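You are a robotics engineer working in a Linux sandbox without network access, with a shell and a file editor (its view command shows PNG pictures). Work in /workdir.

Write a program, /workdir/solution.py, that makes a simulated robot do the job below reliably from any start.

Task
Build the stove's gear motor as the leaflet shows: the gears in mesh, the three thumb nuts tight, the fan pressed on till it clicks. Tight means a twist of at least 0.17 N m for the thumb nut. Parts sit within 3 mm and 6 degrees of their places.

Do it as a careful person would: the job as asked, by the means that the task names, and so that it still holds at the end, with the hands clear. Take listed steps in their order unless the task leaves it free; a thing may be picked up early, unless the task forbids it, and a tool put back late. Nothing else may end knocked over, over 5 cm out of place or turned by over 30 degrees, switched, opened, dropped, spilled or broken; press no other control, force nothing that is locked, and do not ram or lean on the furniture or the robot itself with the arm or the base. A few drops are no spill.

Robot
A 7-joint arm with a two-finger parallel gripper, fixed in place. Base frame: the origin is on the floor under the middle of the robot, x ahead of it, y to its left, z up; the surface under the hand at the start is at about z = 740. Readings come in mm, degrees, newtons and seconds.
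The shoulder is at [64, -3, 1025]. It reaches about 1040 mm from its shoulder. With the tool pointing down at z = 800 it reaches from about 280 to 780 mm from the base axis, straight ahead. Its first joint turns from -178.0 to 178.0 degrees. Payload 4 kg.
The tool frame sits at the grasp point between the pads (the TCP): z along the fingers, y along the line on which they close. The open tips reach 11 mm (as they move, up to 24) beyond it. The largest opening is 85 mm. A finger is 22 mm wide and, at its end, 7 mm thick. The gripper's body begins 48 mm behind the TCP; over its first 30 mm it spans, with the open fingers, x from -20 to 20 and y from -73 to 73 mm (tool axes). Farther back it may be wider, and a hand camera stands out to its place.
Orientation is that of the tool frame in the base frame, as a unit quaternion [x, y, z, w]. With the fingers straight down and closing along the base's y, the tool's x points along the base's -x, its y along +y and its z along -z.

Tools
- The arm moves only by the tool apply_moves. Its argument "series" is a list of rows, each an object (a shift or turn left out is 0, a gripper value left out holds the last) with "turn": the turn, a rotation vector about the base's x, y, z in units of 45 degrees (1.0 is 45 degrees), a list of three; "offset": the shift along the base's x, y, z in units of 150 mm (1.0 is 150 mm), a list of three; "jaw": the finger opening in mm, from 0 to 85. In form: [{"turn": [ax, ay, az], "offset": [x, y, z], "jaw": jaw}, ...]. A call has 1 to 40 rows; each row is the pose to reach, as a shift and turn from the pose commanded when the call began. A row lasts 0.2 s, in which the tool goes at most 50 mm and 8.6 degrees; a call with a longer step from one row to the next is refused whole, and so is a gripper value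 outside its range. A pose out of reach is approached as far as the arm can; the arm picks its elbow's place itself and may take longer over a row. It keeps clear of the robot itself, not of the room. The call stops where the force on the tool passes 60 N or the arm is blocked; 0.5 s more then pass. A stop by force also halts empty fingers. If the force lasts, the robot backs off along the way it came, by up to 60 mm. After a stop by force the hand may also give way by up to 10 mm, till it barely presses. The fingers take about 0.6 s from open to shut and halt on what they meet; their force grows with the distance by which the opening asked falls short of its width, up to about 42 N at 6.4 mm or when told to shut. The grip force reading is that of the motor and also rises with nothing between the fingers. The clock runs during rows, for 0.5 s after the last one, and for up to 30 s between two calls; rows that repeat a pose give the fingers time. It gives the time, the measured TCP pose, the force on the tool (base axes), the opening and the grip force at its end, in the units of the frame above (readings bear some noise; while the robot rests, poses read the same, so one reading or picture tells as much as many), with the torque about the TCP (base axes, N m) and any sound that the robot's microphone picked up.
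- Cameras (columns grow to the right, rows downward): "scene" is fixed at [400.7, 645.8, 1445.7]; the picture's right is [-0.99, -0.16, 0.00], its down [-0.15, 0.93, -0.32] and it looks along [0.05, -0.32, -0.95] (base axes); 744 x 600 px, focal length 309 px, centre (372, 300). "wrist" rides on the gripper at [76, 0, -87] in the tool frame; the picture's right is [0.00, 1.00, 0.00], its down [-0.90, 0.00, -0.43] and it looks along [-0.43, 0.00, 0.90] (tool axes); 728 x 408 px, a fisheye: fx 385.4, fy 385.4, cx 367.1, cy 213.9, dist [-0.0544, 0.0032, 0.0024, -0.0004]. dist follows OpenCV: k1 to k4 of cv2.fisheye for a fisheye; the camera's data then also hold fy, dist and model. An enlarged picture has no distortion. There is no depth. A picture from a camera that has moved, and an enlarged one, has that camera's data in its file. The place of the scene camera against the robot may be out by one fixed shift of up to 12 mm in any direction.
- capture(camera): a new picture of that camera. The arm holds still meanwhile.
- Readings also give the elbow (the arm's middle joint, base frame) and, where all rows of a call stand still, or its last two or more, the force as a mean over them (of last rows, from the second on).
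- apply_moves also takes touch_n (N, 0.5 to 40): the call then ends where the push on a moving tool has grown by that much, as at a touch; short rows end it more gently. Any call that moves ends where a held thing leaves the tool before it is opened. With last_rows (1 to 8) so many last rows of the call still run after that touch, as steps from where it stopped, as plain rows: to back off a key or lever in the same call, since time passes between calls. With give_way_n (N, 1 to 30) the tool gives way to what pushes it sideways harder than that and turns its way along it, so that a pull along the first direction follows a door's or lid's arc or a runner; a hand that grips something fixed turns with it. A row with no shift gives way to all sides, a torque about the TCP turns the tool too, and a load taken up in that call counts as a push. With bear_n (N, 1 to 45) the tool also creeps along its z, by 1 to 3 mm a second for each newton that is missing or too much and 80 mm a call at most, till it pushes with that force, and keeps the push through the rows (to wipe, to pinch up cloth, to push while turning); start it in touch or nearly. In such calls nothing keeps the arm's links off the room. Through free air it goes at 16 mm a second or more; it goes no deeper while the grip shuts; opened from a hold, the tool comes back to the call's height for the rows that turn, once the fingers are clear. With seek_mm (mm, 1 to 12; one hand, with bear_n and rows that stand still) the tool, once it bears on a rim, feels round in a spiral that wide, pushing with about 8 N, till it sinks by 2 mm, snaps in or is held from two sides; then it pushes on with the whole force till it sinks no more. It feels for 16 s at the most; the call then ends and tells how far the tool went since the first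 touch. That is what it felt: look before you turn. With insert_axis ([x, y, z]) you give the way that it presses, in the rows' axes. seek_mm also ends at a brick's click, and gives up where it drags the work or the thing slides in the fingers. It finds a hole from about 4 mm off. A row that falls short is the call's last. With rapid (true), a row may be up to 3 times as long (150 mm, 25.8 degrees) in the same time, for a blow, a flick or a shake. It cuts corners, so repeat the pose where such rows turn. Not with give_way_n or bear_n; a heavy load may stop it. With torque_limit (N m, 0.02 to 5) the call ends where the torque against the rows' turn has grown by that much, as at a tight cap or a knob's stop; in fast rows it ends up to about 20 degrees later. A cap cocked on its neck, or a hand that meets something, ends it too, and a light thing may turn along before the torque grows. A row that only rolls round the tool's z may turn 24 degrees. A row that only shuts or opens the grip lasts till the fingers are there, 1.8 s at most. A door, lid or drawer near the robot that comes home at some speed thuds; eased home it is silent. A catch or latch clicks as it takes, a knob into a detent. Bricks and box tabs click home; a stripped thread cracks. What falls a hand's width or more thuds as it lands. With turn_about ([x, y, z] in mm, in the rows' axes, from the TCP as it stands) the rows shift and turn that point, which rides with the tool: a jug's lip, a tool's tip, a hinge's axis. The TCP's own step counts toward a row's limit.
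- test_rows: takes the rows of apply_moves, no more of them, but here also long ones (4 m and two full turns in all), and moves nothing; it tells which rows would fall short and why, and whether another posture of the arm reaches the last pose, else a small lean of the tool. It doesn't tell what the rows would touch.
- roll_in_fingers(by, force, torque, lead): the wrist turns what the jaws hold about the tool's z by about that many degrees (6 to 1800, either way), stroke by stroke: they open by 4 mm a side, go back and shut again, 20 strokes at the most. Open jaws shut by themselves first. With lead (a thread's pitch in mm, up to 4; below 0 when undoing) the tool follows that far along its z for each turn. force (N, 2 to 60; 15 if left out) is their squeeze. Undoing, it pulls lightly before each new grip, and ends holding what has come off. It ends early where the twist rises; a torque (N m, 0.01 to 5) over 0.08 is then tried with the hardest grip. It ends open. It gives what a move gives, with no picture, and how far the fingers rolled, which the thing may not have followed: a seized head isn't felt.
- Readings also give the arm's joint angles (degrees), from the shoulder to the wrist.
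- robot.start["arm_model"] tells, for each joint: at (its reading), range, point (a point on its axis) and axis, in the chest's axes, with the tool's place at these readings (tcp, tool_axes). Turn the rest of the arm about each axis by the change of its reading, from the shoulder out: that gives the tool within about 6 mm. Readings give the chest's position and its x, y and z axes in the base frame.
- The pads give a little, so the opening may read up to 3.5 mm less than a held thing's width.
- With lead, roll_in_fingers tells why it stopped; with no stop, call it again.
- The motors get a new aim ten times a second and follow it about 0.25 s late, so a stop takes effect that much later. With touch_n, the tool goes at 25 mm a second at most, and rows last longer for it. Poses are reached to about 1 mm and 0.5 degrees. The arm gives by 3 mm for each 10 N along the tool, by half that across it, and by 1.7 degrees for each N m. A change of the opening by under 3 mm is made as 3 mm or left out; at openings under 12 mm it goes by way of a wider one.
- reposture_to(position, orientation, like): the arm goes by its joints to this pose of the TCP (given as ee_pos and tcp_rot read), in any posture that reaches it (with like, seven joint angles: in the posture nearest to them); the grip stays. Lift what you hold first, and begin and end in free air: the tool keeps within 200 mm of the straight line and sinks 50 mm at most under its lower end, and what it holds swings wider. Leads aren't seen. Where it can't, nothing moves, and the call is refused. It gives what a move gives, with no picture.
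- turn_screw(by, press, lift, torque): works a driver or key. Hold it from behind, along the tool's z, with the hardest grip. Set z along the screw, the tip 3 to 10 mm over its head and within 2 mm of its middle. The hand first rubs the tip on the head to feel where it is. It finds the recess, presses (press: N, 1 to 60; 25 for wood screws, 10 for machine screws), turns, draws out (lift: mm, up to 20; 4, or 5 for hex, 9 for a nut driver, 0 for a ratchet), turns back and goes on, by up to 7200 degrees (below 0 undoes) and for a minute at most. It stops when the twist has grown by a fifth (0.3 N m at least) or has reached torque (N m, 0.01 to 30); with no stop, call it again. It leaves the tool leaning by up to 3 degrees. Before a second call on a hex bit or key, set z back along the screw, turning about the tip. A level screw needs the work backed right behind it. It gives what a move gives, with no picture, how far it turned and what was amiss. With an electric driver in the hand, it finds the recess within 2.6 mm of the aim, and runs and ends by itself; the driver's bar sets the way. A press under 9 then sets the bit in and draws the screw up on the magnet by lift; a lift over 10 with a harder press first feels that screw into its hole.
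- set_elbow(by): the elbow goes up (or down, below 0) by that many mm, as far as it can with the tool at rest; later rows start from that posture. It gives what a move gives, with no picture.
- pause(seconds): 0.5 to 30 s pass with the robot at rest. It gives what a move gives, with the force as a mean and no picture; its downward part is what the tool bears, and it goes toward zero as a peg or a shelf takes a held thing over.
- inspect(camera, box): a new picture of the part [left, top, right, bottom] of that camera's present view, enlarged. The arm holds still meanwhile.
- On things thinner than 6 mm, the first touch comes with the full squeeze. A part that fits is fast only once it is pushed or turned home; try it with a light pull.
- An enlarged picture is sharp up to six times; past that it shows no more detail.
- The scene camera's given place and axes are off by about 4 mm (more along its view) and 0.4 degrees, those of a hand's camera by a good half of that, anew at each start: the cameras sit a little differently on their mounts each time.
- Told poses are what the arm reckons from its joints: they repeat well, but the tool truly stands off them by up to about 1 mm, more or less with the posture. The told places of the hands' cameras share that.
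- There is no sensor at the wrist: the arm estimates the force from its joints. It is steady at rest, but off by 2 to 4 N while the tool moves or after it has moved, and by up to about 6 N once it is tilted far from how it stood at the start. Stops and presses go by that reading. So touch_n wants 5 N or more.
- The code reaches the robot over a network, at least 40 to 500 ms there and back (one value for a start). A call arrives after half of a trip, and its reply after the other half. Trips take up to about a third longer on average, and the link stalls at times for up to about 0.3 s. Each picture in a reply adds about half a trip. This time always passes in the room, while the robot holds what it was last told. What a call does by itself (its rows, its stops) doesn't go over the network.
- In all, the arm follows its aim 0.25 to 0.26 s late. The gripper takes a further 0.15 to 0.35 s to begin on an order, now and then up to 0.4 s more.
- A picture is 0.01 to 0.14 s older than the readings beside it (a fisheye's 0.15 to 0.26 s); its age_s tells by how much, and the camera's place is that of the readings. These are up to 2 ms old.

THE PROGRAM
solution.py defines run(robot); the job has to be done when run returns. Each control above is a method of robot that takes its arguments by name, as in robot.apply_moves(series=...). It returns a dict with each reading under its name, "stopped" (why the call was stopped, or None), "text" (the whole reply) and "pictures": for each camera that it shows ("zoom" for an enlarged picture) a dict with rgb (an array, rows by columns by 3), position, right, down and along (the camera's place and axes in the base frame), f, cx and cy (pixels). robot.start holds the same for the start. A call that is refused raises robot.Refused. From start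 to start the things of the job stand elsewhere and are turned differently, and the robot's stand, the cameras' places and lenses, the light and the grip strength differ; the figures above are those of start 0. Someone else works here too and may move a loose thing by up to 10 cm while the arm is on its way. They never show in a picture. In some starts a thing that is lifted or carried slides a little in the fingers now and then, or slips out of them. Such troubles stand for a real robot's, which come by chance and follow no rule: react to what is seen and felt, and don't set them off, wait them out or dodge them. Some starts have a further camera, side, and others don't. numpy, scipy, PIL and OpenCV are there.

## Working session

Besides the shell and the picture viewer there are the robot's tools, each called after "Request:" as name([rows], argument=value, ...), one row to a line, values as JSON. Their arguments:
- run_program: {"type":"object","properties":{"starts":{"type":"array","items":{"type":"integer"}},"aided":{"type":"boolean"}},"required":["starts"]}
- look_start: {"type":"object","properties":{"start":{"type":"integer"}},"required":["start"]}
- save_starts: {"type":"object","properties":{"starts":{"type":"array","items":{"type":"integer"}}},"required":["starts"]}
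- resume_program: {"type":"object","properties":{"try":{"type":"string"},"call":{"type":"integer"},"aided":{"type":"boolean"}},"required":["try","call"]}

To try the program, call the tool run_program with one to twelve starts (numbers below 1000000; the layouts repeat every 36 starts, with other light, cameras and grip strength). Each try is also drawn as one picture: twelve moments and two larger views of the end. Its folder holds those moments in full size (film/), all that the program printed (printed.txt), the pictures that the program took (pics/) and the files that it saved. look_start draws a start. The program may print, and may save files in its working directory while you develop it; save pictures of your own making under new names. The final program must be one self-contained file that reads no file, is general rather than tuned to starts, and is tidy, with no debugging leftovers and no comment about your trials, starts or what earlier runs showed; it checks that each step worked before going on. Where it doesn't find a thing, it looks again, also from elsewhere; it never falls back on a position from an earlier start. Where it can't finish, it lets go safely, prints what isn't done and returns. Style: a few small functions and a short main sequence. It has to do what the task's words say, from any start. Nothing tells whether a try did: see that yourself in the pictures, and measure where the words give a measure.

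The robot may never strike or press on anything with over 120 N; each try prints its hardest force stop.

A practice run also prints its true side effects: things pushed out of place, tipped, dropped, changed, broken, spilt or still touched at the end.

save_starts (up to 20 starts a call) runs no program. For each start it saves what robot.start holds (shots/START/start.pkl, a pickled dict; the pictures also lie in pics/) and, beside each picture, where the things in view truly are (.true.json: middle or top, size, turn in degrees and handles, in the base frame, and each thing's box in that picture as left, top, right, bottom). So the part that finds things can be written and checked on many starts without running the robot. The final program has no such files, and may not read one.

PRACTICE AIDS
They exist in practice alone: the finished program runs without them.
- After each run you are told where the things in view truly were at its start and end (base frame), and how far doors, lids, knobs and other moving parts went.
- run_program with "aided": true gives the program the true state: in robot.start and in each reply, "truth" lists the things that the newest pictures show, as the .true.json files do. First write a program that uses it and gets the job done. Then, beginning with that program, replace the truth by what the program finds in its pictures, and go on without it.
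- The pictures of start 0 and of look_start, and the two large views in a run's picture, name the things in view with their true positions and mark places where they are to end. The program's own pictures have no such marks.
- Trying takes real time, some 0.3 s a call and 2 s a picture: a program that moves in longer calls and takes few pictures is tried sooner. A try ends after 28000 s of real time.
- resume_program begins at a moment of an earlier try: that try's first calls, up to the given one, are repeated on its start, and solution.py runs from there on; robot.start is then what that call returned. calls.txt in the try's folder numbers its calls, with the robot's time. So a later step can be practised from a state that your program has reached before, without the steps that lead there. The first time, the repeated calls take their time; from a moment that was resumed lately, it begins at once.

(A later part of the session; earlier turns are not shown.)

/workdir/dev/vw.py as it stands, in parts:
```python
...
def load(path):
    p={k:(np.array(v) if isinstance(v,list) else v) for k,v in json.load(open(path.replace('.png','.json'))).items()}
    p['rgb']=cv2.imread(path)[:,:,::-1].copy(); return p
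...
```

```bash
cd /workdir; cat src/50_spot.py src/60_arm.py; cat dev/d2.py dev/ds.py dev/t8.py
```

```text
# ---------------------------------------------------------------- finding things

def lattice(xs, ys, step):
    return np.stack(np.meshgrid(np.arange(*xs, step), np.arange(*ys, step), [0.0], indexing="ij"), -1)[:, :, 0]


def laid_flat(view, image, grid):
    """The image's values at the grid's points; NaN where they don't show."""
    values = cv2.remap(image, view.project(grid).astype(np.float32), None, cv2.INTER_LINEAR)
    return np.where(view.shows(grid.reshape(-1, 3)).reshape(values.shape), values, np.nan)


def best_match(grid, plans, stamps, yaws):
    """The pose at which each stamp's points cover most of its plan, and the product of the shares."""
    axes = np.array([grid[1, 0] - grid[0, 0], grid[0, 1] - grid[0, 0]])
    best = 0, None
    for yaw in yaws:
        score = 1
        for plan, stamp in zip(plans, stamps):
            cells = np.rint(carry(turn(Z * yaw), stamp.reshape(-1, 3)) @ axes.T / (axes[0] @ axes[0])).astype(int)
            kernel = np.zeros([2 * abs(cells).max() + 1] * 2, np.float32)
            np.add.at(kernel, tuple(cells.T + len(kernel) // 2), 1 / len(cells))
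            score = score * cv2.filter2D(np.nan_to_num(plan), -1, kernel, borderType=cv2.BORDER_CONSTANT)
        if score.max() > best[0]:
            best = score.max(), shift(*grid.reshape(-1, 3)[score.argmax()]) @ turn(Z * yaw)
    return best


def spot_base(view):
    """How well the picture shows a green plate in a wooden frame, and roughly where, with the robot at its -y."""
    grid, block = lattice((-400, 1000), (-1000, 1000), 4) + Z * PLATE, lattice((-114, 115), (-70, 71), 4)
    inner = (abs(block) < (92, 54, 1)).all(2)
    smooth = cv2.GaussianBlur(view.rgb, (0, 0), 0.8)
    plans = [laid_flat(view, tinted(smooth, tint), grid) for tint in (green, wooden)]
    score, middle = best_match(grid, plans, [block[inner], block[~inner]], range(0, 180, 4))
    if middle is None:
        return 0, None
    return score, middle @ turn(Z * 180 * (carry(inverse(middle), SHOULDER)[1] > 0)) @ shift(-BASE_MIDDLE, 0, 0)


def calibrate(views, base):
    """The base's pose and the hand camera's true seat on its mount, from pictures taken all round the base."""
    def place(x):
        return [view.pose @ inverse(moved(nudged(view.told, x[6:12]), play)) @ nudged(base, x[:6])
                for view, play in zip(views, x[12:].reshape(-1, 3))]

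    spread = [8, 8, 1, 0.15, 0.15, 4, 2.5, 2.5, 2.5, 0.25, 0.25, 0.25] + [0.3] * (3 * len(views))
    x = adjust([(view, BASE) for view in views], place, spread, (7, 6, 5, 4, 3, 2.5, 2, 1.5, 1, 1, 0.7, 0.5, 0.5))
    mount = nudged(np.eye(4), x[6:12])
    for view in views:
        view.pose = view.told @ mount
    return nudged(base, x[:6]), mount



def clutter(views, grid, known=()):
    """How thick the edges lie at the grid's points in every picture, leaving out those of the known (shape, pose)."""
    plans = []
    for view in views:
        scale = view.scale(view.eye + view.middle * (view.eye[2] - TABLE) / -view.middle[2])
        power = sum((cv2.Sobel(view.tones(0.35 * scale), -1, *order) * 0.11 * max(scale, 2.3)) ** 2 for order in ((1, 0), (0, 1))).sum(2)
        told = np.zeros(power.shape, np.uint8)
        for shape, pose in known:
            rims = carry(pose, shape.hull)
            for u, v in view.project(rims[view.shows(rims)]).astype(int):
                cv2.circle(told, (u, v), int(3.5 * scale), 1, -1)
        plans.append(laid_flat(view, cv2.GaussianBlur(power / (power + 0.16 ** 2) * (1 - told), (0, 0), 4 * scale), grid))
    return np.where(np.isfinite(plans).sum(0) > 1, np.fmin.reduce(plans), 0).astype(np.float32)


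def find_fixtures(views, base):
    """The two boards and the leaflet as (shape, pose), and how far the table's edge is in front of the base."""
    grid = carry(base, lattice((-560, 640), (-330, 330), 2))
    grid[..., 2] = BOARD
    busy = clutter(views, grid, [(BASE, base), (PLINTH, base)]).clip(0, 0.15) / 0.15
    yaws, found = bearing(base[:3, 0]) + np.arange(-30, 31, 2), []
    for board in (PEG_BOARD, PARTS_BOARD):
        _, pose = best_match(grid, [busy], [board.points[board.points[:, 2] == 0]], yaws)
        showing = [view for view in views if view.shows(carry(pose, board.points)).mean() > 0.2]
        found.append((board, Fit(showing, board, pose, pose, (5, 5, 0.01, 0.01, 0.01, 3), (5, 4, 3, 2, 1.5, 1)).pose))
    print_area, before = lattice((-200, 201), (0, 25), 4), lattice((-230, 231), (-24, -7), 4)
    beside = lattice((-250, 251), (0, 25), 4)
    _, foot = best_match(grid, [busy, 1 - busy], [print_area, np.vstack([before.reshape(-1, 3), *[beside[abs(beside[..., 0]) > 222]] * 5])], yaws)
    found.append((LEAFLET, foot @ shift(0, 0, TABLE - BOARD) @ LEAFLET_LEAN))
    return found, 330 - 2 * np.median(busy[:, :80], 0).argmax()


def clearance(points, things):
    """How near any of the points comes to the table or to one of the things (shape, pose)."""
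    nearest = points[:, 2].min() - TABLE
    for shape, pose in things:
        local = carry(inverse(pose), points)
        close = ((local > shape.low - 30) & (local < shape.high + 30)).all(1)
        if close.any():
            nearest = min(nearest, shape.distance(local[close]).min())
    return nearest


def tint_share(views, kind, pose):
    shares = []
    for view in views:
        points = carry(pose, kind.flesh)
        u, v = view.project(points[view.shows(points)]).astype(int).T
        shares.extend(tinted(view.rgb[v, u], kind.tint))
    return sum(shares) / (len(shares) + 1)


def fits_at(views, kind, spot, most_tilt, things):
    """The ways in which a part of that kind, at rest over the spot, could account for the pictures."""
    rough = search(views, kind, spot, kind.size / 2 + 8, kind.attitudes(most_tilt), 3)
    for pose in rough + [pose @ turn(Z * kind.period / 2) for pose in rough if 0 < kind.period < 20]:
        fit = Fit(views, kind.shape, pose, shift(*carry(pose, kind.middle)), (10, 10, 10, 15, 15, 15),
                  (kind.size / 25 + 1, 2, 1.5, 1, 0.7, 0.5))
        fit.kind = kind
        fit.tint = tint_share(views, kind, fit.pose)
        fit.gap = clearance(carry(fit.pose, kind.shape.hull), things)
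        if fit.tint > 0.2 and abs(fit.gap) < 5:
            yield fit


def find_parts(views, grid, wanted, things, least_share=0.5):
    """Fits of as many of the wanted kinds as the pictures show on the grid, apart from the known things."""
    found, wanted = [], list(wanted)
    for thorough in (False, True):
        if not wanted:
            break
        busy = cv2.GaussianBlur(clutter(views, grid, things + [(fit.kind.shape, fit.pose) for fit in found]), (0, 0), 3)
        while wanted and busy.max() > 0.02:
            spot = grid.reshape(-1, 3)[busy.argmax()]
            near = sorted((view for view in views if view.shows(spot[None], 25)[0]),
                          key=lambda view: angle(spot - view.eye, view.middle))[:3]
            others = things + [(fit.kind.shape, fit.pose) for fit in found]
            fits = [fit for kind in dict.fromkeys(wanted) if len(near) > 1
                    for fit in fits_at(near, kind, spot, 180 if thorough else kind.usual_tilt, others)]
            busy[np.linalg.norm(grid - spot, axis=2) < 20] = 0
            best = max((fit for fit in fits if fit.share > least_share), key=lambda fit: fit.weight, default=None)
            if DEBUG: DEBUG(spot, best, fits, thorough)
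            if best:
                found.append(best)
                wanted.remove(best.kind)
                close = np.linalg.norm(grid - carry(best.pose, best.kind.middle), axis=2) < best.kind.size / 2 + 30
                busy[close] *= best.kind.shape.distance(carry(inverse(best.pose), grid[close])) > 16
    return found

# ---------------------------------------------------------------- the arm

SHOULDER, UPPER_ARM, FOREARM, HAND = np.array([60.0, 0, 1025]), 420.8, 314.4, 309.5
REACH = 724
TOOL_DOWN = turn(X * 180)
CAMERA = frame(np.column_stack([Y, np.cross(unit(np.array([-0.431, 0, 0.9024])), Y), unit(np.array([-0.431, 0, 0.9024]))]),
               (76, 0, -87))


class Trouble(Exception):
    """A step did not work."""


def finger_tip(jaw):
    return np.sqrt(57 ** 2 - (jaw / 2 - 5.2) ** 2) - 32.4


def fingers(jaw):
    """Blocks round the two fingers at that opening, in the tool frame."""
    y, tip = jaw / 2, finger_tip(jaw)
    one = np.array([(-11, 11, y, y + 8, tip - 8, tip), (-11, 11, y, y + 13, tip - 40, tip - 8),
                    (-17, 17, y, y + 32, tip - 58, tip - 40), (-20, 20, 0, 42 + y * 0.8, -118, tip - 56)])
    return np.vstack([one, one[:, [0, 1, 3, 2, 4, 5]] * (1, 1, -1, -1, 1, 1)])


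def posture(pose):
    """The joint angles, elbow up, that reach a pose with ease, or None."""
    z = pose[:3, 2]
    wrist = pose[:3, 3] - HAND * z - SHOULDER
    span = np.linalg.norm(wrist)
    if not 275 < span < REACH + 0.1 or np.hypot(*wrist[:2]) < 170:
        return None
    azimuth = bearing(wrist)
    bend = np.arccos((span ** 2 - UPPER_ARM ** 2 - FOREARM ** 2) / (2 * UPPER_ARM * FOREARM))
    lean = angle(wrist, Z) - np.degrees(np.arctan2(FOREARM * np.sin(bend), UPPER_ARM + FOREARM * np.cos(bend)))
    forearm = heading(azimuth, 90 - lean - np.degrees(bend))
    hinge = unit(np.cross(forearm, z))
    joints = np.array([azimuth, lean, 0, np.degrees(bend), angle_about(heading(azimuth + 90), hinge, -forearm),
                       angle(forearm, z), angle_about(hinge, -pose[:3, 1], -z)])
    return joints if 14 < joints[5] < 112 and abs(joints[4]) < 100 and abs(joints[6]) < 160 else None


def to_swept(pose, roll):
    """A pose as the wrist's bearing, radius and height, the tool's lean and its twist (the one nearest to roll)."""
    wrist = pose[:3, 3] - HAND * pose[:3, 2] - SHOULDER
    local = turn(-Z * bearing(wrist)) @ pose
    lean = swing(-Z, local[:3, 2])
    twist = bearing((inverse(lean) @ local)[:3, 0])
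    return np.array([bearing(wrist), np.hypot(*wrist[:2]), wrist[2], *turn_between(np.eye(4), lean)[:2],
                     roll + (twist - roll + 180) % 360 - 180])


def from_swept(s):
    radius = min(s[1], np.sqrt(REACH ** 2 - s[2] ** 2))
    pose = turn(Z * s[0]) @ turn((s[3], s[4], 0)) @ turn(Z * s[5]) @ TOOL_DOWN
    return moved(pose, SHOULDER + heading(s[0]) * radius + Z * s[2] + HAND * pose[:3, 2])


def between(a, b, share):
    pose = turn(turn_between(a, b) * share) @ a
    pose[:3, 3] = a[:3, 3] + share * (b[:3, 3] - a[:3, 3])
    return pose


def paced(path, mm, degrees):
    """Poses along the path, at most so far apart, that ease in and out."""
    cost = [max(np.linalg.norm(b[:3, 3] - a[:3, 3]) / mm, np.linalg.norm(turn_between(a, b)) / degrees) + 1e-6
            for a, b in zip(path, path[1:])]
    marks = np.r_[0, np.cumsum(cost)]
    steps = np.r_[0.3, 0.7, np.ones(int(max(0, np.ceil(marks[-1] - 2)))), 0.7, 0.3] if marks[-1] > 0.5 else np.ones(1)
    places = np.interp(np.cumsum(steps) / steps.sum() * marks[-1], marks, np.arange(len(path)))
    return [between(path[i], path[i + 1], p - i) for p in places for i in [min(int(p), len(path) - 2)]]


class Arm:
    """The robot's controls in terms of poses, with the latest readings."""

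    def __init__(self, robot):
        self.robot, self.reply, self.mount = robot, robot.start, np.eye(4)
        self.lens = robot.start["pictures"]["wrist"]

    @property
    def pose(self):
        return frame(Rotation.from_quat(self.reply["tcp_rot"]).as_matrix(), self.reply["ee_pos"])

    @property
    def jaw(self):
        return self.reply["grip_width"]

    def call(self, control, **arguments):
        self.reply = getattr(self.robot, control)(**arguments)
        return self.reply

    def rows(self, poses, jaw=None, **options):
        """Goes through the poses, one to a row. Tells why it stopped early, if it did."""
        for first in range(0, len(poses), 40):
            now = self.pose
            series = [{"offset": ((pose[:3, 3] - now[:3, 3]) / 150).tolist(), "turn": (turn_between(now, pose) / 45).tolist(),
                       **({} if jaw is None else {"jaw": float(np.clip(jaw, 0, 85))})} for pose in poses[first:first + 40]]
            if self.call("apply_moves", series=series, **options)["stopped"]:
                return self.reply["stopped"]
        return None

    def go(self, *path, mm=40, degrees=7.5, **options):
        return self.rows(paced([self.pose, *path], mm, degrees), **options)

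    def trim(self, goal, within=0.35):
        """Takes up the play in the joints."""
        for _ in range(4):
            if np.linalg.norm(goal[:3, 3] - self.pose[:3, 3]) < within:
                break
            self.rows([goal] * 2)

    def travel(self, goal, lift_needed, jaw=None):
        """Up, round the shoulder and down to the goal; lift_needed(pose) tells how much too low a pose is."""
        joints = posture(goal)
        if joints is None:
            raise Trouble("a pose is out of reach")
        start, end = to_swept(self.pose, self.reply["joint angles"][6]), to_swept(goal, joints[6])
        swept = np.linspace(start, end, 25)
        for _ in range(2):
            lifts = [max(0.0, lift_needed(from_swept(s))) for s in swept]
            swept[:, 2] += ndimage.uniform_filter1d(ndimage.maximum_filter1d(lifts, 5), 3)
        path = [from_swept(s) for s in (*np.linspace(start, swept[0], 4)[1:], *swept[1:], *np.linspace(swept[-1], end, 4)[1:])]
        stopped = self.go(*path, jaw=jaw)
        if stopped or np.linalg.norm(self.pose[:3, 3] - goal[:3, 3]) > 8:
            raise Trouble(f"the arm did not get there ({stopped})")
        self.trim(goal, 1.0)

    def picture(self, point, half, screens=()):
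        """An enlarged hand-camera picture of what lies within half (mm) of the point."""
        local = carry(inverse(self.pose @ CAMERA), point)
        slant = np.radians(angle(local, Z))
        centre = (self.lens["cx"], self.lens["cy"]) + self.lens["f"] * slant * (1 + self.lens["dist"][0] * slant ** 2) * unit(local[:2])
        size = np.array(self.lens["rgb"].shape[1::-1])
        radius = min(self.lens["f"] * np.arctan(half / np.linalg.norm(local)), size[1] / 2)
        centre = centre.clip(radius, size - radius)
        box = [int(v) for v in (*(centre - radius), *(centre + radius))]
        view = View(self.robot.inspect(camera="wrist", box=box)["pictures"]["zoom"], self.mount, screens)
        view.tool = self.pose
        view.screens.append((Shape(blocks=fingers(self.jaw), pitch=50), self.pose))
        return view


def viewpoints(point, direction, distance):
    """Reachable tool poses from which the hand camera, that far away in that direction, has the point in clear view."""
    camera = moved(swing(Z, -direction), point + direction * distance)
    poses = (camera @ turn(Z * roll) @ turn(X * -9) @ inverse(CAMERA) for roll in range(0, 360, 10))
    return [pose for pose in poses if posture(pose) is not None]

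import pickle
def low(pose): return 925+ (0 if np.hypot(*(pose[:2,3]-(60,0)))<620 else 60)-pose[2,3]
def run(robot):
    arm=Arm(robot); data={'truth':robot.start['truth'],'survey':[],'close':[],'cal':[]}
    sc=View(robot.start['pictures']['scene'])
    score,base=spot_base(sc)
    if carry(inverse(base),SHOULDER)[1]>0: base=base@turn(Z*180)
    mid=base[:3,3]; az=bearing(mid-SHOULDER)
    home=moved(turn(Z*az)@TOOL_DOWN,SHOULDER*(1,1,0)+heading(az)*430+Z*1040)
    try: arm.call('reposture_to',position=home[:3,3].tolist(),orientation=Rotation.from_matrix(home[:3,:3]).as_quat().tolist(),like=posture(home).tolist())
    except robot.Refused as e: print('refused',e)
    seen={}
    for d,el,dist in ((0,72,310),(100,55,300),(-100,55,300),(165,50,300)):
        ps=viewpoints(mid+Z*30,heading(az+d,el),dist)
        if not ps: print('no cal',d); continue
        pose=min(ps,key=lambda p:p[2,2]+abs(posture(p)[6])/400)
        arm.travel(pose,low); data['cal'].append(arm.picture(mid+Z*30,115))
    for y,xs in ((-135,(-400,-135,135,400)),(100,(400,135,-135,-400))):
        for x in xs:
            p=carry(base,(x,y,-10))
            for side in ((-1,1) if y<0 else (1,-1)):
                for back in sorted(np.arange(-.8,.8,.1),key=abs):
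                    out=unit((p-SHOULDER)*(1,1,0))
                    ps=[q for q in viewpoints(p,unit(Z+.34*side*base[:3,0]+back*out),400) if q[:3,1]@base[:3,0]>.9]
                    if ps: break
                else: print('none',x,y,side); continue
                pose=max(ps,key=lambda q:-abs(q[:3,1]@base[:3,1]))
                arm.travel(pose,low); data['survey'].append(arm.picture(p,165))
    def plain(v):
        d=dict(v.__dict__); d['screens']=None; d['rgb']=cv2.imencode('.png',v.rgb)[1]; d['blurs']={}; return d
    data['cal']=[plain(v) for v in data['cal']]; data['survey']=[plain(v) for v in data['survey']]; data['base']=base
    pickle.dump(data,open('data.pkl','wb')); print(arm.reply['time'],len(data['survey']))
exec(open('dev/cal.py').read())
for f in sorted(glob.glob('src/[3-6]*.py')): exec(open(f).read())
import pickle,time
def mk(d):
    v=View.__new__(View); v.__dict__.update(d); v.rgb=cv2.imdecode(d['rgb'],1); v.blurs={}; v.screens=[(Shape(blocks=fingers(85),pitch=50),v.tool)]; return v
def dataset(run):
    D=pickle.load(open(f'runs/{run}/data.pkl','rb'))
    D['cal']=[mk(v) for v in D['cal']]; D['survey']=[mk(v) for v in D['survey']]; D['close']=[(t,[mk(v) for v in vs]) for t,vs in D['close']]
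    if os.path.exists(f'runs/{run}/cal.pkl'): D['base'],D['mount']=pickle.load(open(f'runs/{run}/cal.pkl','rb'))
    else:
        D['base'],D['mount']=calibrate(D['cal'],spot_base(D['cal'][0])[1]); pickle.dump((D['base'],D['mount']),open(f'runs/{run}/cal.pkl','wb'))
    for v in D['survey']+[v for t,vs in D['close'] for v in vs]: v.pose=v.told@D['mount']
    return D
def pic(v): return dict(position=v.eye,right=v.pose[:3,0],down=v.pose[:3,1],along=v.pose[:3,2],f=v.f,cx=v.centre[0]+.5,cy=v.centre[1]+.5,rgb=v.rgb)

N={'flanged bush':BUSH,'output gear':OUTPUT,'brass gear':BRASS,'nylon gear':NYLON,'spacer sleeve':SLEEVE,'top plate':TOP,'motor rotor':ROTOR,'motor coil':COIL,'bearing bridge':BRIDGE,'thumb nut':NUT,'cooling fan':FAN}
SETS=(0,2,4,7,10,13,21,22,27,29,31,35)
exec(open('dev/ds.py').read())
cv2.setNumThreads(1)
def dbg(spot,best,fits,th):
    o=max([f for f in fits if not best or f.kind is not best.kind],key=lambda f:f.weight,default=None)
    LOG.append((spot,best,o,th))
DEBUG=dbg
for s in sys.argv[1:]:
    D=dataset(f'011_start{s}'); t0=time.time(); base=D['base']; LOG=[]
    F,front=pickle.load(open(f'runs/011_start{s}/fix.pkl','rb')); F=[(sh,p) for sh,(_,p) in zip((PEG_BOARD,PARTS_BOARD,LEAFLET),F)]
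    grid=carry(base,lattice((-540,620),(-front+8,290),2)); grid[...,2]=TABLE+16
    loc=carry(inverse(F[2][1]@inverse(LEAFLET_LEAN)),grid); grid[(abs(loc[...,0])<235+.4*loc[...,1])&(loc[...,1]>-8)]=0
    found=find_parts(D['survey'],grid,PARTS,F+[(BASE,base),(PLINTH,base)])
    out=[]
    for t in D['truth']:
        if t['name'] not in N: continue
        k=N[t['name']]; c=[f for f in found if f.kind is k and np.linalg.norm(carry(f.pose,k.middle)-t['centre'])<5]
        tl=c and angle(c[0].pose[:3,2],Z); tl=min(tl,180-tl) if c and k.flips else tl
        if not c or abs(tl-t['tilt'])>7: out.append(f'MISS {k.name} {t["centre"]} {t["tilt"]} {tl}')
    print(s,len(found),f'{time.time()-t0:.0f}s spots {len(LOG)}',out,'low:',[(f.kind.name,round(f.share,2)) for f in found if f.share<.62],
      'close:',[(b.kind.name,round(b.weight,1),o.kind.name,round(o.weight,1),round(o.share,2)) for _,b,o,_ in LOG if b and o and o.weight>.6*b.weight],
      'rejected:',[(o.kind.name,round(o.share,2),np.round(sp[:2]).tolist()) for sp,b,o,_ in LOG if not b and o and o.share>.42],flush=True)
```

```bash
cd /workdir; ls view | head -80; ls runs | head -40; python3 -c "
import json
d=json.load(open('shots/3/pics/000_scene.true.json'))
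print(type(d))
for t in (d if isinstance(d,list) else d.get('things',d)): print(t)
"; cat dev/cal.py dev/vw.py dev/par.sh dev/mont.py
```

```text
a.png
b.png
m0.png
m12.png
m18.png
m24.png
m30.png
m36.png
m6.png
o1.txt
o2.txt
002_start1
004_start7
005_start7
006_start25
007_start11
008_start11
009_start24
010_start24
011_start0
011_start10
011_start13
011_start2
011_start21
011_start22
011_start27
011_start29
011_start31
011_start35
011_start4
011_start7
<class 'dict'>
{'name': 'flanged bush', 'centre': [194.0, 290.0, 747.0], 'size': [24.0, 24.0, 15.0], 'yaw': -59.0, 'tilt': 0, 'foot_top_z': [740.0, 755.0], 'box': [371, 338, 381, 348]}
{'name': 'output gear', 'centre': [403.0, 693.0, 781.0], 'size': [57.0, 57.0, 81.0], 'yaw': -1.0, 'tilt': 0, 'foot_top_z': [740.0, 821.0], 'box': [174, 461, 210, 496]}
{'name': 'brass gear', 'centre': [386.0, 195.0, 758.0], 'size': [57.0, 57.0, 36.0], 'yaw': 136.0, 'tilt': 0, 'foot_top_z': [740.0, 776.0], 'box': [313, 283, 334, 300]}
{'name': 'nylon gear', 'centre': [89.0, 560.0, 753.0], 'size': [54.0, 54.0, 27.0], 'yaw': 114.0, 'tilt': 0, 'foot_top_z': [740.0, 767.0], 'box': [359, 461, 388, 493]}
{'name': 'spacer sleeve', 'centre': [327.0, 284.0, 765.0], 'size': [16.0, 16.0, 51.0], 'yaw': 21.0, 'tilt': 0, 'foot_top_z': [740.0, 791.0], 'box': [323, 313, 332, 329]}
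{'name': 'spacer sleeve', 'centre': [304.0, 228.0, 765.0], 'size': [16.0, 16.0, 51.0], 'yaw': -69.0, 'tilt': 0, 'foot_top_z': [740.0, 791.0], 'box': [342, 299, 349, 315]}
{'name': 'spacer sleeve', 'centre': [363.0, 534.0, 777.0], 'size': [16.0, 16.0, 51.0], 'yaw': 3.0, 'tilt': 0, 'foot_top_z': [752.0, 803.0], 'box': [249, 397, 264, 413]}
{'name': 'motor rotor', 'centre': [312.0, 159.0, 780.0], 'size': [26.0, 26.0, 80.0], 'yaw': -52.0, 'tilt': 0, 'foot_top_z': [740.0, 820.0], 'box': [348, 273, 358, 295]}
{'name': 'top plate', 'centre': [810.0, 162.0, 775.0], 'size': [186.0, 110.0, 22.0], 'yaw': -45.0, 'tilt': 0, 'foot_top_z': [764.0, 786.0], 'box': [185, 217, 223, 262]}
{'name': 'motor coil', 'centre': [883.0, 35.0, 766.0], 'size': [68.0, 58.0, 30.0], 'yaw': -56.0, 'tilt': 8, 'foot_top_z': [747.0, 785.0], 'box': [203, 200, 224, 220]}
{'name': 'bearing bridge', 'centre': [792.0, -123.0, 766.0], 'size': [20.0, 106.0, 39.0], 'yaw': 19.0, 'tilt': 8, 'foot_top_z': [740.0, 793.0], 'box': [255, 180, 271, 203]}
{'name': 'thumb nut', 'centre': [631.0, 12.0, 747.0], 'size': [25.0, 25.0, 15.0], 'yaw': 81.0, 'tilt': 0, 'foot_top_z': [740.0, 755.0], 'box': [279, 225, 287, 233]}
{'name': 'thumb nut', 'centre': [635.0, 234.0, 747.0], 'size': [25.0, 25.0, 15.0], 'yaw': -164.0, 'tilt': 0, 'foot_top_z': [740.0, 755.0], 'box': [236, 272, 246, 280]}
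{'name': 'thumb nut', 'centre': [665.0, 169.0, 759.0], 'size': [25.0, 25.0, 15.0], 'yaw': 180.0, 'tilt': 0, 'foot_top_z': [752.0, 767.0], 'box': [240, 251, 249, 260]}
{'name': 'cooling fan', 'centre': [737.0, 89.0, 762.0], 'size': [45.0, 47.0, 20.0], 'yaw': 159.0, 'tilt': 0, 'foot_top_z': [752.0, 772.0], 'box': [234, 228, 249, 239]}
"fit model dimensions"
import sys; sys.path.insert(0,'dev')
from vw import *
for f in ('10_math','20_shape','40_view'): exec(open(f'src/{f}.py').read())
class Frozen(Shape):
    counts=None
    def __init__(s,counts=None,**k):
        s.counts=counts if counts is not None else []; s.rec=counts is None; s.i=0
        super().__init__(**k); s.i0=s.i
    def n(s,n):
        if s.rec: s.counts.append(n)
        else: n=s.counts[s.i]
        s.i+=1; return n
    def ring(s,x,y,r,z):
        a=np.linspace(0,2*np.pi,s.n(max(12,int(2*np.pi*r/s.pitch))),endpoint=False); c,si=np.cos(a),np.sin(a)
        return np.c_[x+r*c,y+r*si,z+0*a],np.c_[-si,c,0*a]
    def line(s,a,b):
        a,b=np.asarray(a,float),np.asarray(b,float); n=s.n(max(1,int(np.linalg.norm(b-a)/s.pitch)))
        return a+np.outer((np.arange(n)+.5)/n,b-a),np.tile(unit(b-a),(n,1))
    def every(s,eye):
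        s.i=s.i0
        if s.rec: del s.counts[s.i0:]
        pieces=[(s.points,s.tangents)]
        for x,y,r,foot,top in s.shafts:
            away=max(np.hypot(eye[0]-x,eye[1]-y),1.5*r)
            for side in(-1,1):
                a=np.arctan2(eye[1]-y,eye[0]-x)+side*np.arccos(r/away); xy=(x+r*np.cos(a),y+r*np.sin(a))
                pieces.append(s.line((*xy,foot),(*xy,top)))
        return [np.vstack(p) for p in zip(*pieces)]
def draw(view,shape,pose,col=(0,255,0),im=None,crop=None):
    im=view.rgb.copy() if im is None else im
    _,uv,n=view.outline(shape,pose)
    for p in uv: cv2.circle(im,(int(p[0]*16),int(p[1]*16)),11,col,-1,cv2.LINE_AA,4)
    if crop and len(uv):
        c=(uv.min(0)+uv.max(0))/2; h=(uv.max(0)-uv.min(0)).max()*0.55+6; s=crop/(2*h)
        im=cv2.warpAffine(im,np.array([[s,0,crop/2-s*c[0]],[0,s,crop/2-s*c[1]]]),(crop,crop),flags=cv2.INTER_AREA if s<1 else cv2.INTER_LINEAR)
    elif crop: im=np.zeros((crop,crop,3),'u1')
    return im
def fitdims(views,make,dims,pose,reaches=(3,2.5,2,1.5,1.5,1,1,.7,.7,.5,.5,.4,.4),mount_sd=(2,2,2,.2,.2,.2),view_sd=.4,dim_sd=3,pose_sd=(10,10,10,5,5,5),pitch=1.0,mount=np.eye(4)):
    names=list(dims); d0=np.array([dims[n] for n in names],float); nd=len(names); nv=len(views)
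    sd=np.r_[[dim_sd]*nd,pose_sd,mount_sd,[view_sd]*(3*nv)]; x=np.zeros(len(sd))
    def setcams(x):
        for i,v in enumerate(views): v.pose=shift(*x[nd+12+3*i:nd+15+3*i])@nudged(v.told@mount,x[nd+6:nd+12])
    def mk(x,c=None): return Frozen(c,pitch=pitch,**make(type('D',(),dict(zip(names,d0+x[:nd])))))
    for reach in reaches:
        setcams(x); sh=mk(x); P=nudged(pose,x[nd:nd+6]); F=[]
        for v in views:
            eye=carry(inverse(P),v.eye); p,t=sh.every(eye); ok=~sh.hides(p,eye)&v.shows(carry(P,p))
            uv=v.project(carry(P,p[ok])); n=unit(v.project(carry(P,p[ok]+.1*t[ok]))-uv)[:,::-1]*(1,-1); sc=v.scale(P[:3,3])
            off,cl=v.snap(uv,n,max(1.5,reach*sc)); F.append((v,ok,n/sc,((uv*n).sum(1)+off)/sc,cl))
        def res(x):
            setcams(x); s=mk(x,sh.counts); P=nudged(pose,x[nd:nd+6])
            return np.concatenate([(v.project(carry(P,s.every(carry(inverse(P),v.eye))[0][ok]))*n).sum(1)-aim for v,ok,n,aim,_ in F])
        r=res(x); cl=np.concatenate([f[4] for f in F]); J=np.column_stack([(res(x+d)-r)/.01 for d in .01*np.eye(len(x))]); ch=0*x
        for w_ in (.6,.35,.25):
            w=cl/(1+((r+J@ch)/(w_*reach))**2)**2/(.4+.5*reach)**2; H=J.T*w@J+np.diag(sd**-2.); ch=-np.linalg.solve(H,J.T*w@r+x/sd**2)
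        x=x+ch
    setcams(x); P=nudged(pose,x[nd:nd+6]); e=np.sqrt(np.diag(np.linalg.inv(H)))
    print(', '.join(f'{n}={v:.2f}({s:.2f})' for n,v,s in zip(names,d0+x[:nd],e)))
    sh=mk(x); sh=Shape(pitch=1.5,**make(type('D',(),dict(zip(names,d0+x[:nd])))))
    print(' pose',np.round(P[:3,3],1),'tilt',round(angle(P[:3,2],Z),2),'yaw',round(bearing(P[:3,0]),1),'mount',np.round(x[nd+6:nd+12],2),'agree',[float(round(agreement([v],sh,P),2)) for v in views])
    return sh,P,nudged(mount,x[nd+6:nd+12])
def views_of(run,ids): return [View(load(f'runs/{run}/pics/{i:03d}_zoom.png')) for i in ids]
"dev helpers: load pictures, draw"
import json,glob,sys,os
import numpy as np, cv2
def load(path):
    p={k:(np.array(v) if isinstance(v,list) else v) for k,v in json.load(open(path.replace('.png','.json'))).items()}
    p['rgb']=cv2.imread(path)[:,:,::-1].copy(); return p
def tile(ims,cols,out,size=None):
    ims=list(ims)
    if size: ims=[cv2.resize(i,size,interpolation=cv2.INTER_AREA) for i in ims]
    while len(ims)%cols: ims.append(np.zeros_like(ims[0]))
    cv2.imwrite(out,np.vstack([np.hstack(ims[i:i+cols]) for i in range(0,len(ims),cols)])[:,:,::-1])
def ortho(pic,origin,ex,ey,half,scale=8,grid=5):
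    "rectify picture on plane origin+ex*u+ey*v; half=(hu,hv) mm"
    u=np.arange(-half[0]*scale,half[0]*scale+1)/scale; v=np.arange(half[1]*scale,-half[1]*scale-1,-1)/scale
    P=np.array(origin)+u[None,:,None]*np.array(ex)+v[:,None,None]*np.array(ey)-pic['position']
    z=P@pic['along']; mx=pic['cx']+pic['f']*(P@pic['right'])/z-0.5; my=pic['cy']+pic['f']*(P@pic['down'])/z-0.5
    im=cv2.remap(pic['rgb'],mx.astype('f4'),my.astype('f4'),cv2.INTER_LINEAR)
    if grid:
        o=im.copy()
        for k in np.arange(-1000,1000,grid):
            if abs(k)<=half[0]:
                x=int(round((k+half[0])*scale)); cv2.line(o,(x,0),(x,o.shape[0]),(0,160,255),1)
                if k%(2*grid)==0: cv2.putText(im,str(k),(x+1,10),0,0.35,(255,0,255),1);cv2.putText(o,str(k),(x+1,10),0,0.35,(255,0,255),1)
            if abs(k)<=half[1]:
                y=int(round((half[1]-k)*scale)); cv2.line(o,(0,y),(o.shape[1],y),(0,160,255),1)
                if k%(2*grid)==0: cv2.putText(im,str(k),(1,y-1),0,0.35,(255,0,255),1);cv2.putText(o,str(k),(1,y-1),0,0.35,(255,0,255),1)
        im=cv2.addWeighted(im,0.65,o,0.35,0)
    return im
export OMP_NUM_THREADS=1 OPENBLAS_NUM_THREADS=1
(python $1 $2 > view/o1.txt 2>&1 & python $1 $3 > view/o2.txt 2>&1; wait); cat view/o1.txt view/o2.txt | sed 's/np.float64//g'
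import sys,cv2,numpy as np
out,cols=sys.argv[1],int(sys.argv[2]); sc=float(sys.argv[3])
ims=[cv2.imread(f) for f in sys.argv[4:]]
h,w=ims[0].shape[:2]; h,w=int(h*sc),int(w*sc)
ims=[cv2.putText(cv2.resize(i,(w,h),interpolation=cv2.INTER_AREA),f.split('/')[-1][:14],(3,12),0,0.4,(255,0,255),1) for i,f in zip(ims,sys.argv[4:])]
while len(ims)%cols: ims.append(np.zeros_like(ims[0]))
cv2.imwrite(out,np.vstack([np.hstack(ims[i:i+cols]) for i in range(0,len(ims),cols)]))
```

View /workdir/start0/pics/000_scene.png

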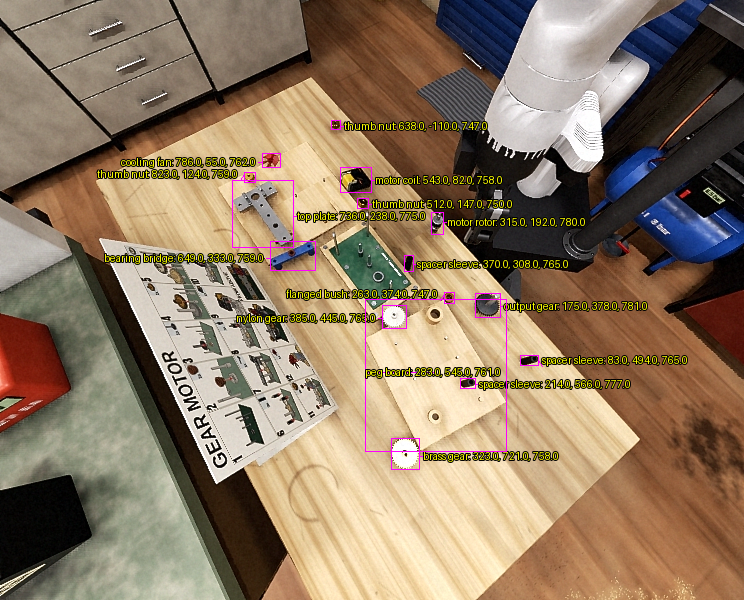

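```bash
cd /workdir; ls runs/005_start7/pics | grep png; python3 - <<'E'
import pickle
D=pickle.load(open('runs/011_start0/data.pkl','rb'))
for t in D['truth']: print(t)
E
```

```text
000_scene.png
000_wrist.png
003_wrist.png
004_zoom.png
005_zoom.png
006_zoom.png
007_zoom.png
008_zoom.png
009_zoom.png
010_zoom.png
011_zoom.png
012_zoom.png
014_wrist.png
015_zoom.png
018_wrist.png
019_zoom.png
021_wrist.png
022_zoom.png
{'name': 'flanged bush', 'centre': [263.0, 374.0, 747.0], 'size': [24.0, 24.0, 15.0], 'yaw': 112.0, 'tilt': 0, 'foot_top_z': [740.0, 755.0]}
{'name': 'output gear', 'centre': [175.0, 378.0, 781.0], 'size': [57.0, 57.0, 81.0], 'yaw': 134.0, 'tilt': 0, 'foot_top_z': [740.0, 821.0]}
{'name': 'brass gear', 'centre': [323.0, 721.0, 758.0], 'size': [57.0, 57.0, 36.0], 'yaw': 163.0, 'tilt': 0, 'foot_top_z': [740.0, 776.0]}
{'name': 'nylon gear', 'centre': [385.0, 445.0, 765.0], 'size': [54.0, 54.0, 27.0], 'yaw': -110.0, 'tilt': 5, 'foot_top_z': [748.0, 781.0]}
{'name': 'spacer sleeve', 'centre': [83.0, 494.0, 765.0], 'size': [16.0, 16.0, 51.0], 'yaw': 73.0, 'tilt': 0, 'foot_top_z': [740.0, 791.0]}
{'name': 'spacer sleeve', 'centre': [214.0, 566.0, 777.0], 'size': [16.0, 16.0, 51.0], 'yaw': -122.0, 'tilt': 0, 'foot_top_z': [752.0, 803.0]}
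{'name': 'spacer sleeve', 'centre': [370.0, 308.0, 765.0], 'size': [16.0, 16.0, 51.0], 'yaw': 66.0, 'tilt': 0, 'foot_top_z': [740.0, 791.0]}
{'name': 'motor rotor', 'centre': [315.0, 192.0, 780.0], 'size': [26.0, 26.0, 80.0], 'yaw': -169.0, 'tilt': 0, 'foot_top_z': [740.0, 820.0]}
{'name': 'top plate', 'centre': [736.0, 238.0, 775.0], 'size': [186.0, 110.0, 22.0], 'yaw': -45.0, 'tilt': 0, 'foot_top_z': [764.0, 786.0]}
{'name': 'motor coil', 'centre': [543.0, 82.0, 758.0], 'size': [68.0, 58.0, 30.0], 'yaw': 42.0, 'tilt': 16, 'foot_top_z': [735.0, 781.0]}
{'name': 'bearing bridge', 'centre': [649.0, 333.0, 759.0], 'size': [20.0, 106.0, 39.0], 'yaw': 127.0, 'tilt': 0, 'foot_top_z': [740.0, 779.0]}
{'name': 'thumb nut', 'centre': [823.0, 124.0, 759.0], 'size': [25.0, 25.0, 15.0], 'yaw': 111.0, 'tilt': 0, 'foot_top_z': [752.0, 767.0]}
{'name': 'thumb nut', 'centre': [512.0, 147.0, 750.0], 'size': [25.0, 25.0, 15.0], 'yaw': 149.0, 'tilt': 25, 'foot_top_z': [737.0, 763.0]}
{'name': 'thumb nut', 'centre': [638.0, -110.0, 747.0], 'size': [25.0, 25.0, 15.0], 'yaw': 135.0, 'tilt': 0, 'foot_top_z': [740.0, 755.0]}
{'name': 'cooling fan', 'centre': [786.0, 55.0, 762.0], 'size': [45.0, 47.0, 20.0], 'yaw': 92.0, 'tilt': 0, 'foot_top_z': [752.0, 772.0]}
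{'name': 'peg board', 'centre': [283.0, 545.0, 761.0], 'size': [260.0, 210.0, 42.0], 'yaw': -54.0, 'tilt': 0, 'foot_top_z': [740.0, 782.0]}
```

```bash
cd /workdir; python dev/mont.py view/a.png 3 0.75 runs/005_start7/pics/00[4-9]_zoom.png
```

```text
(no output)
```

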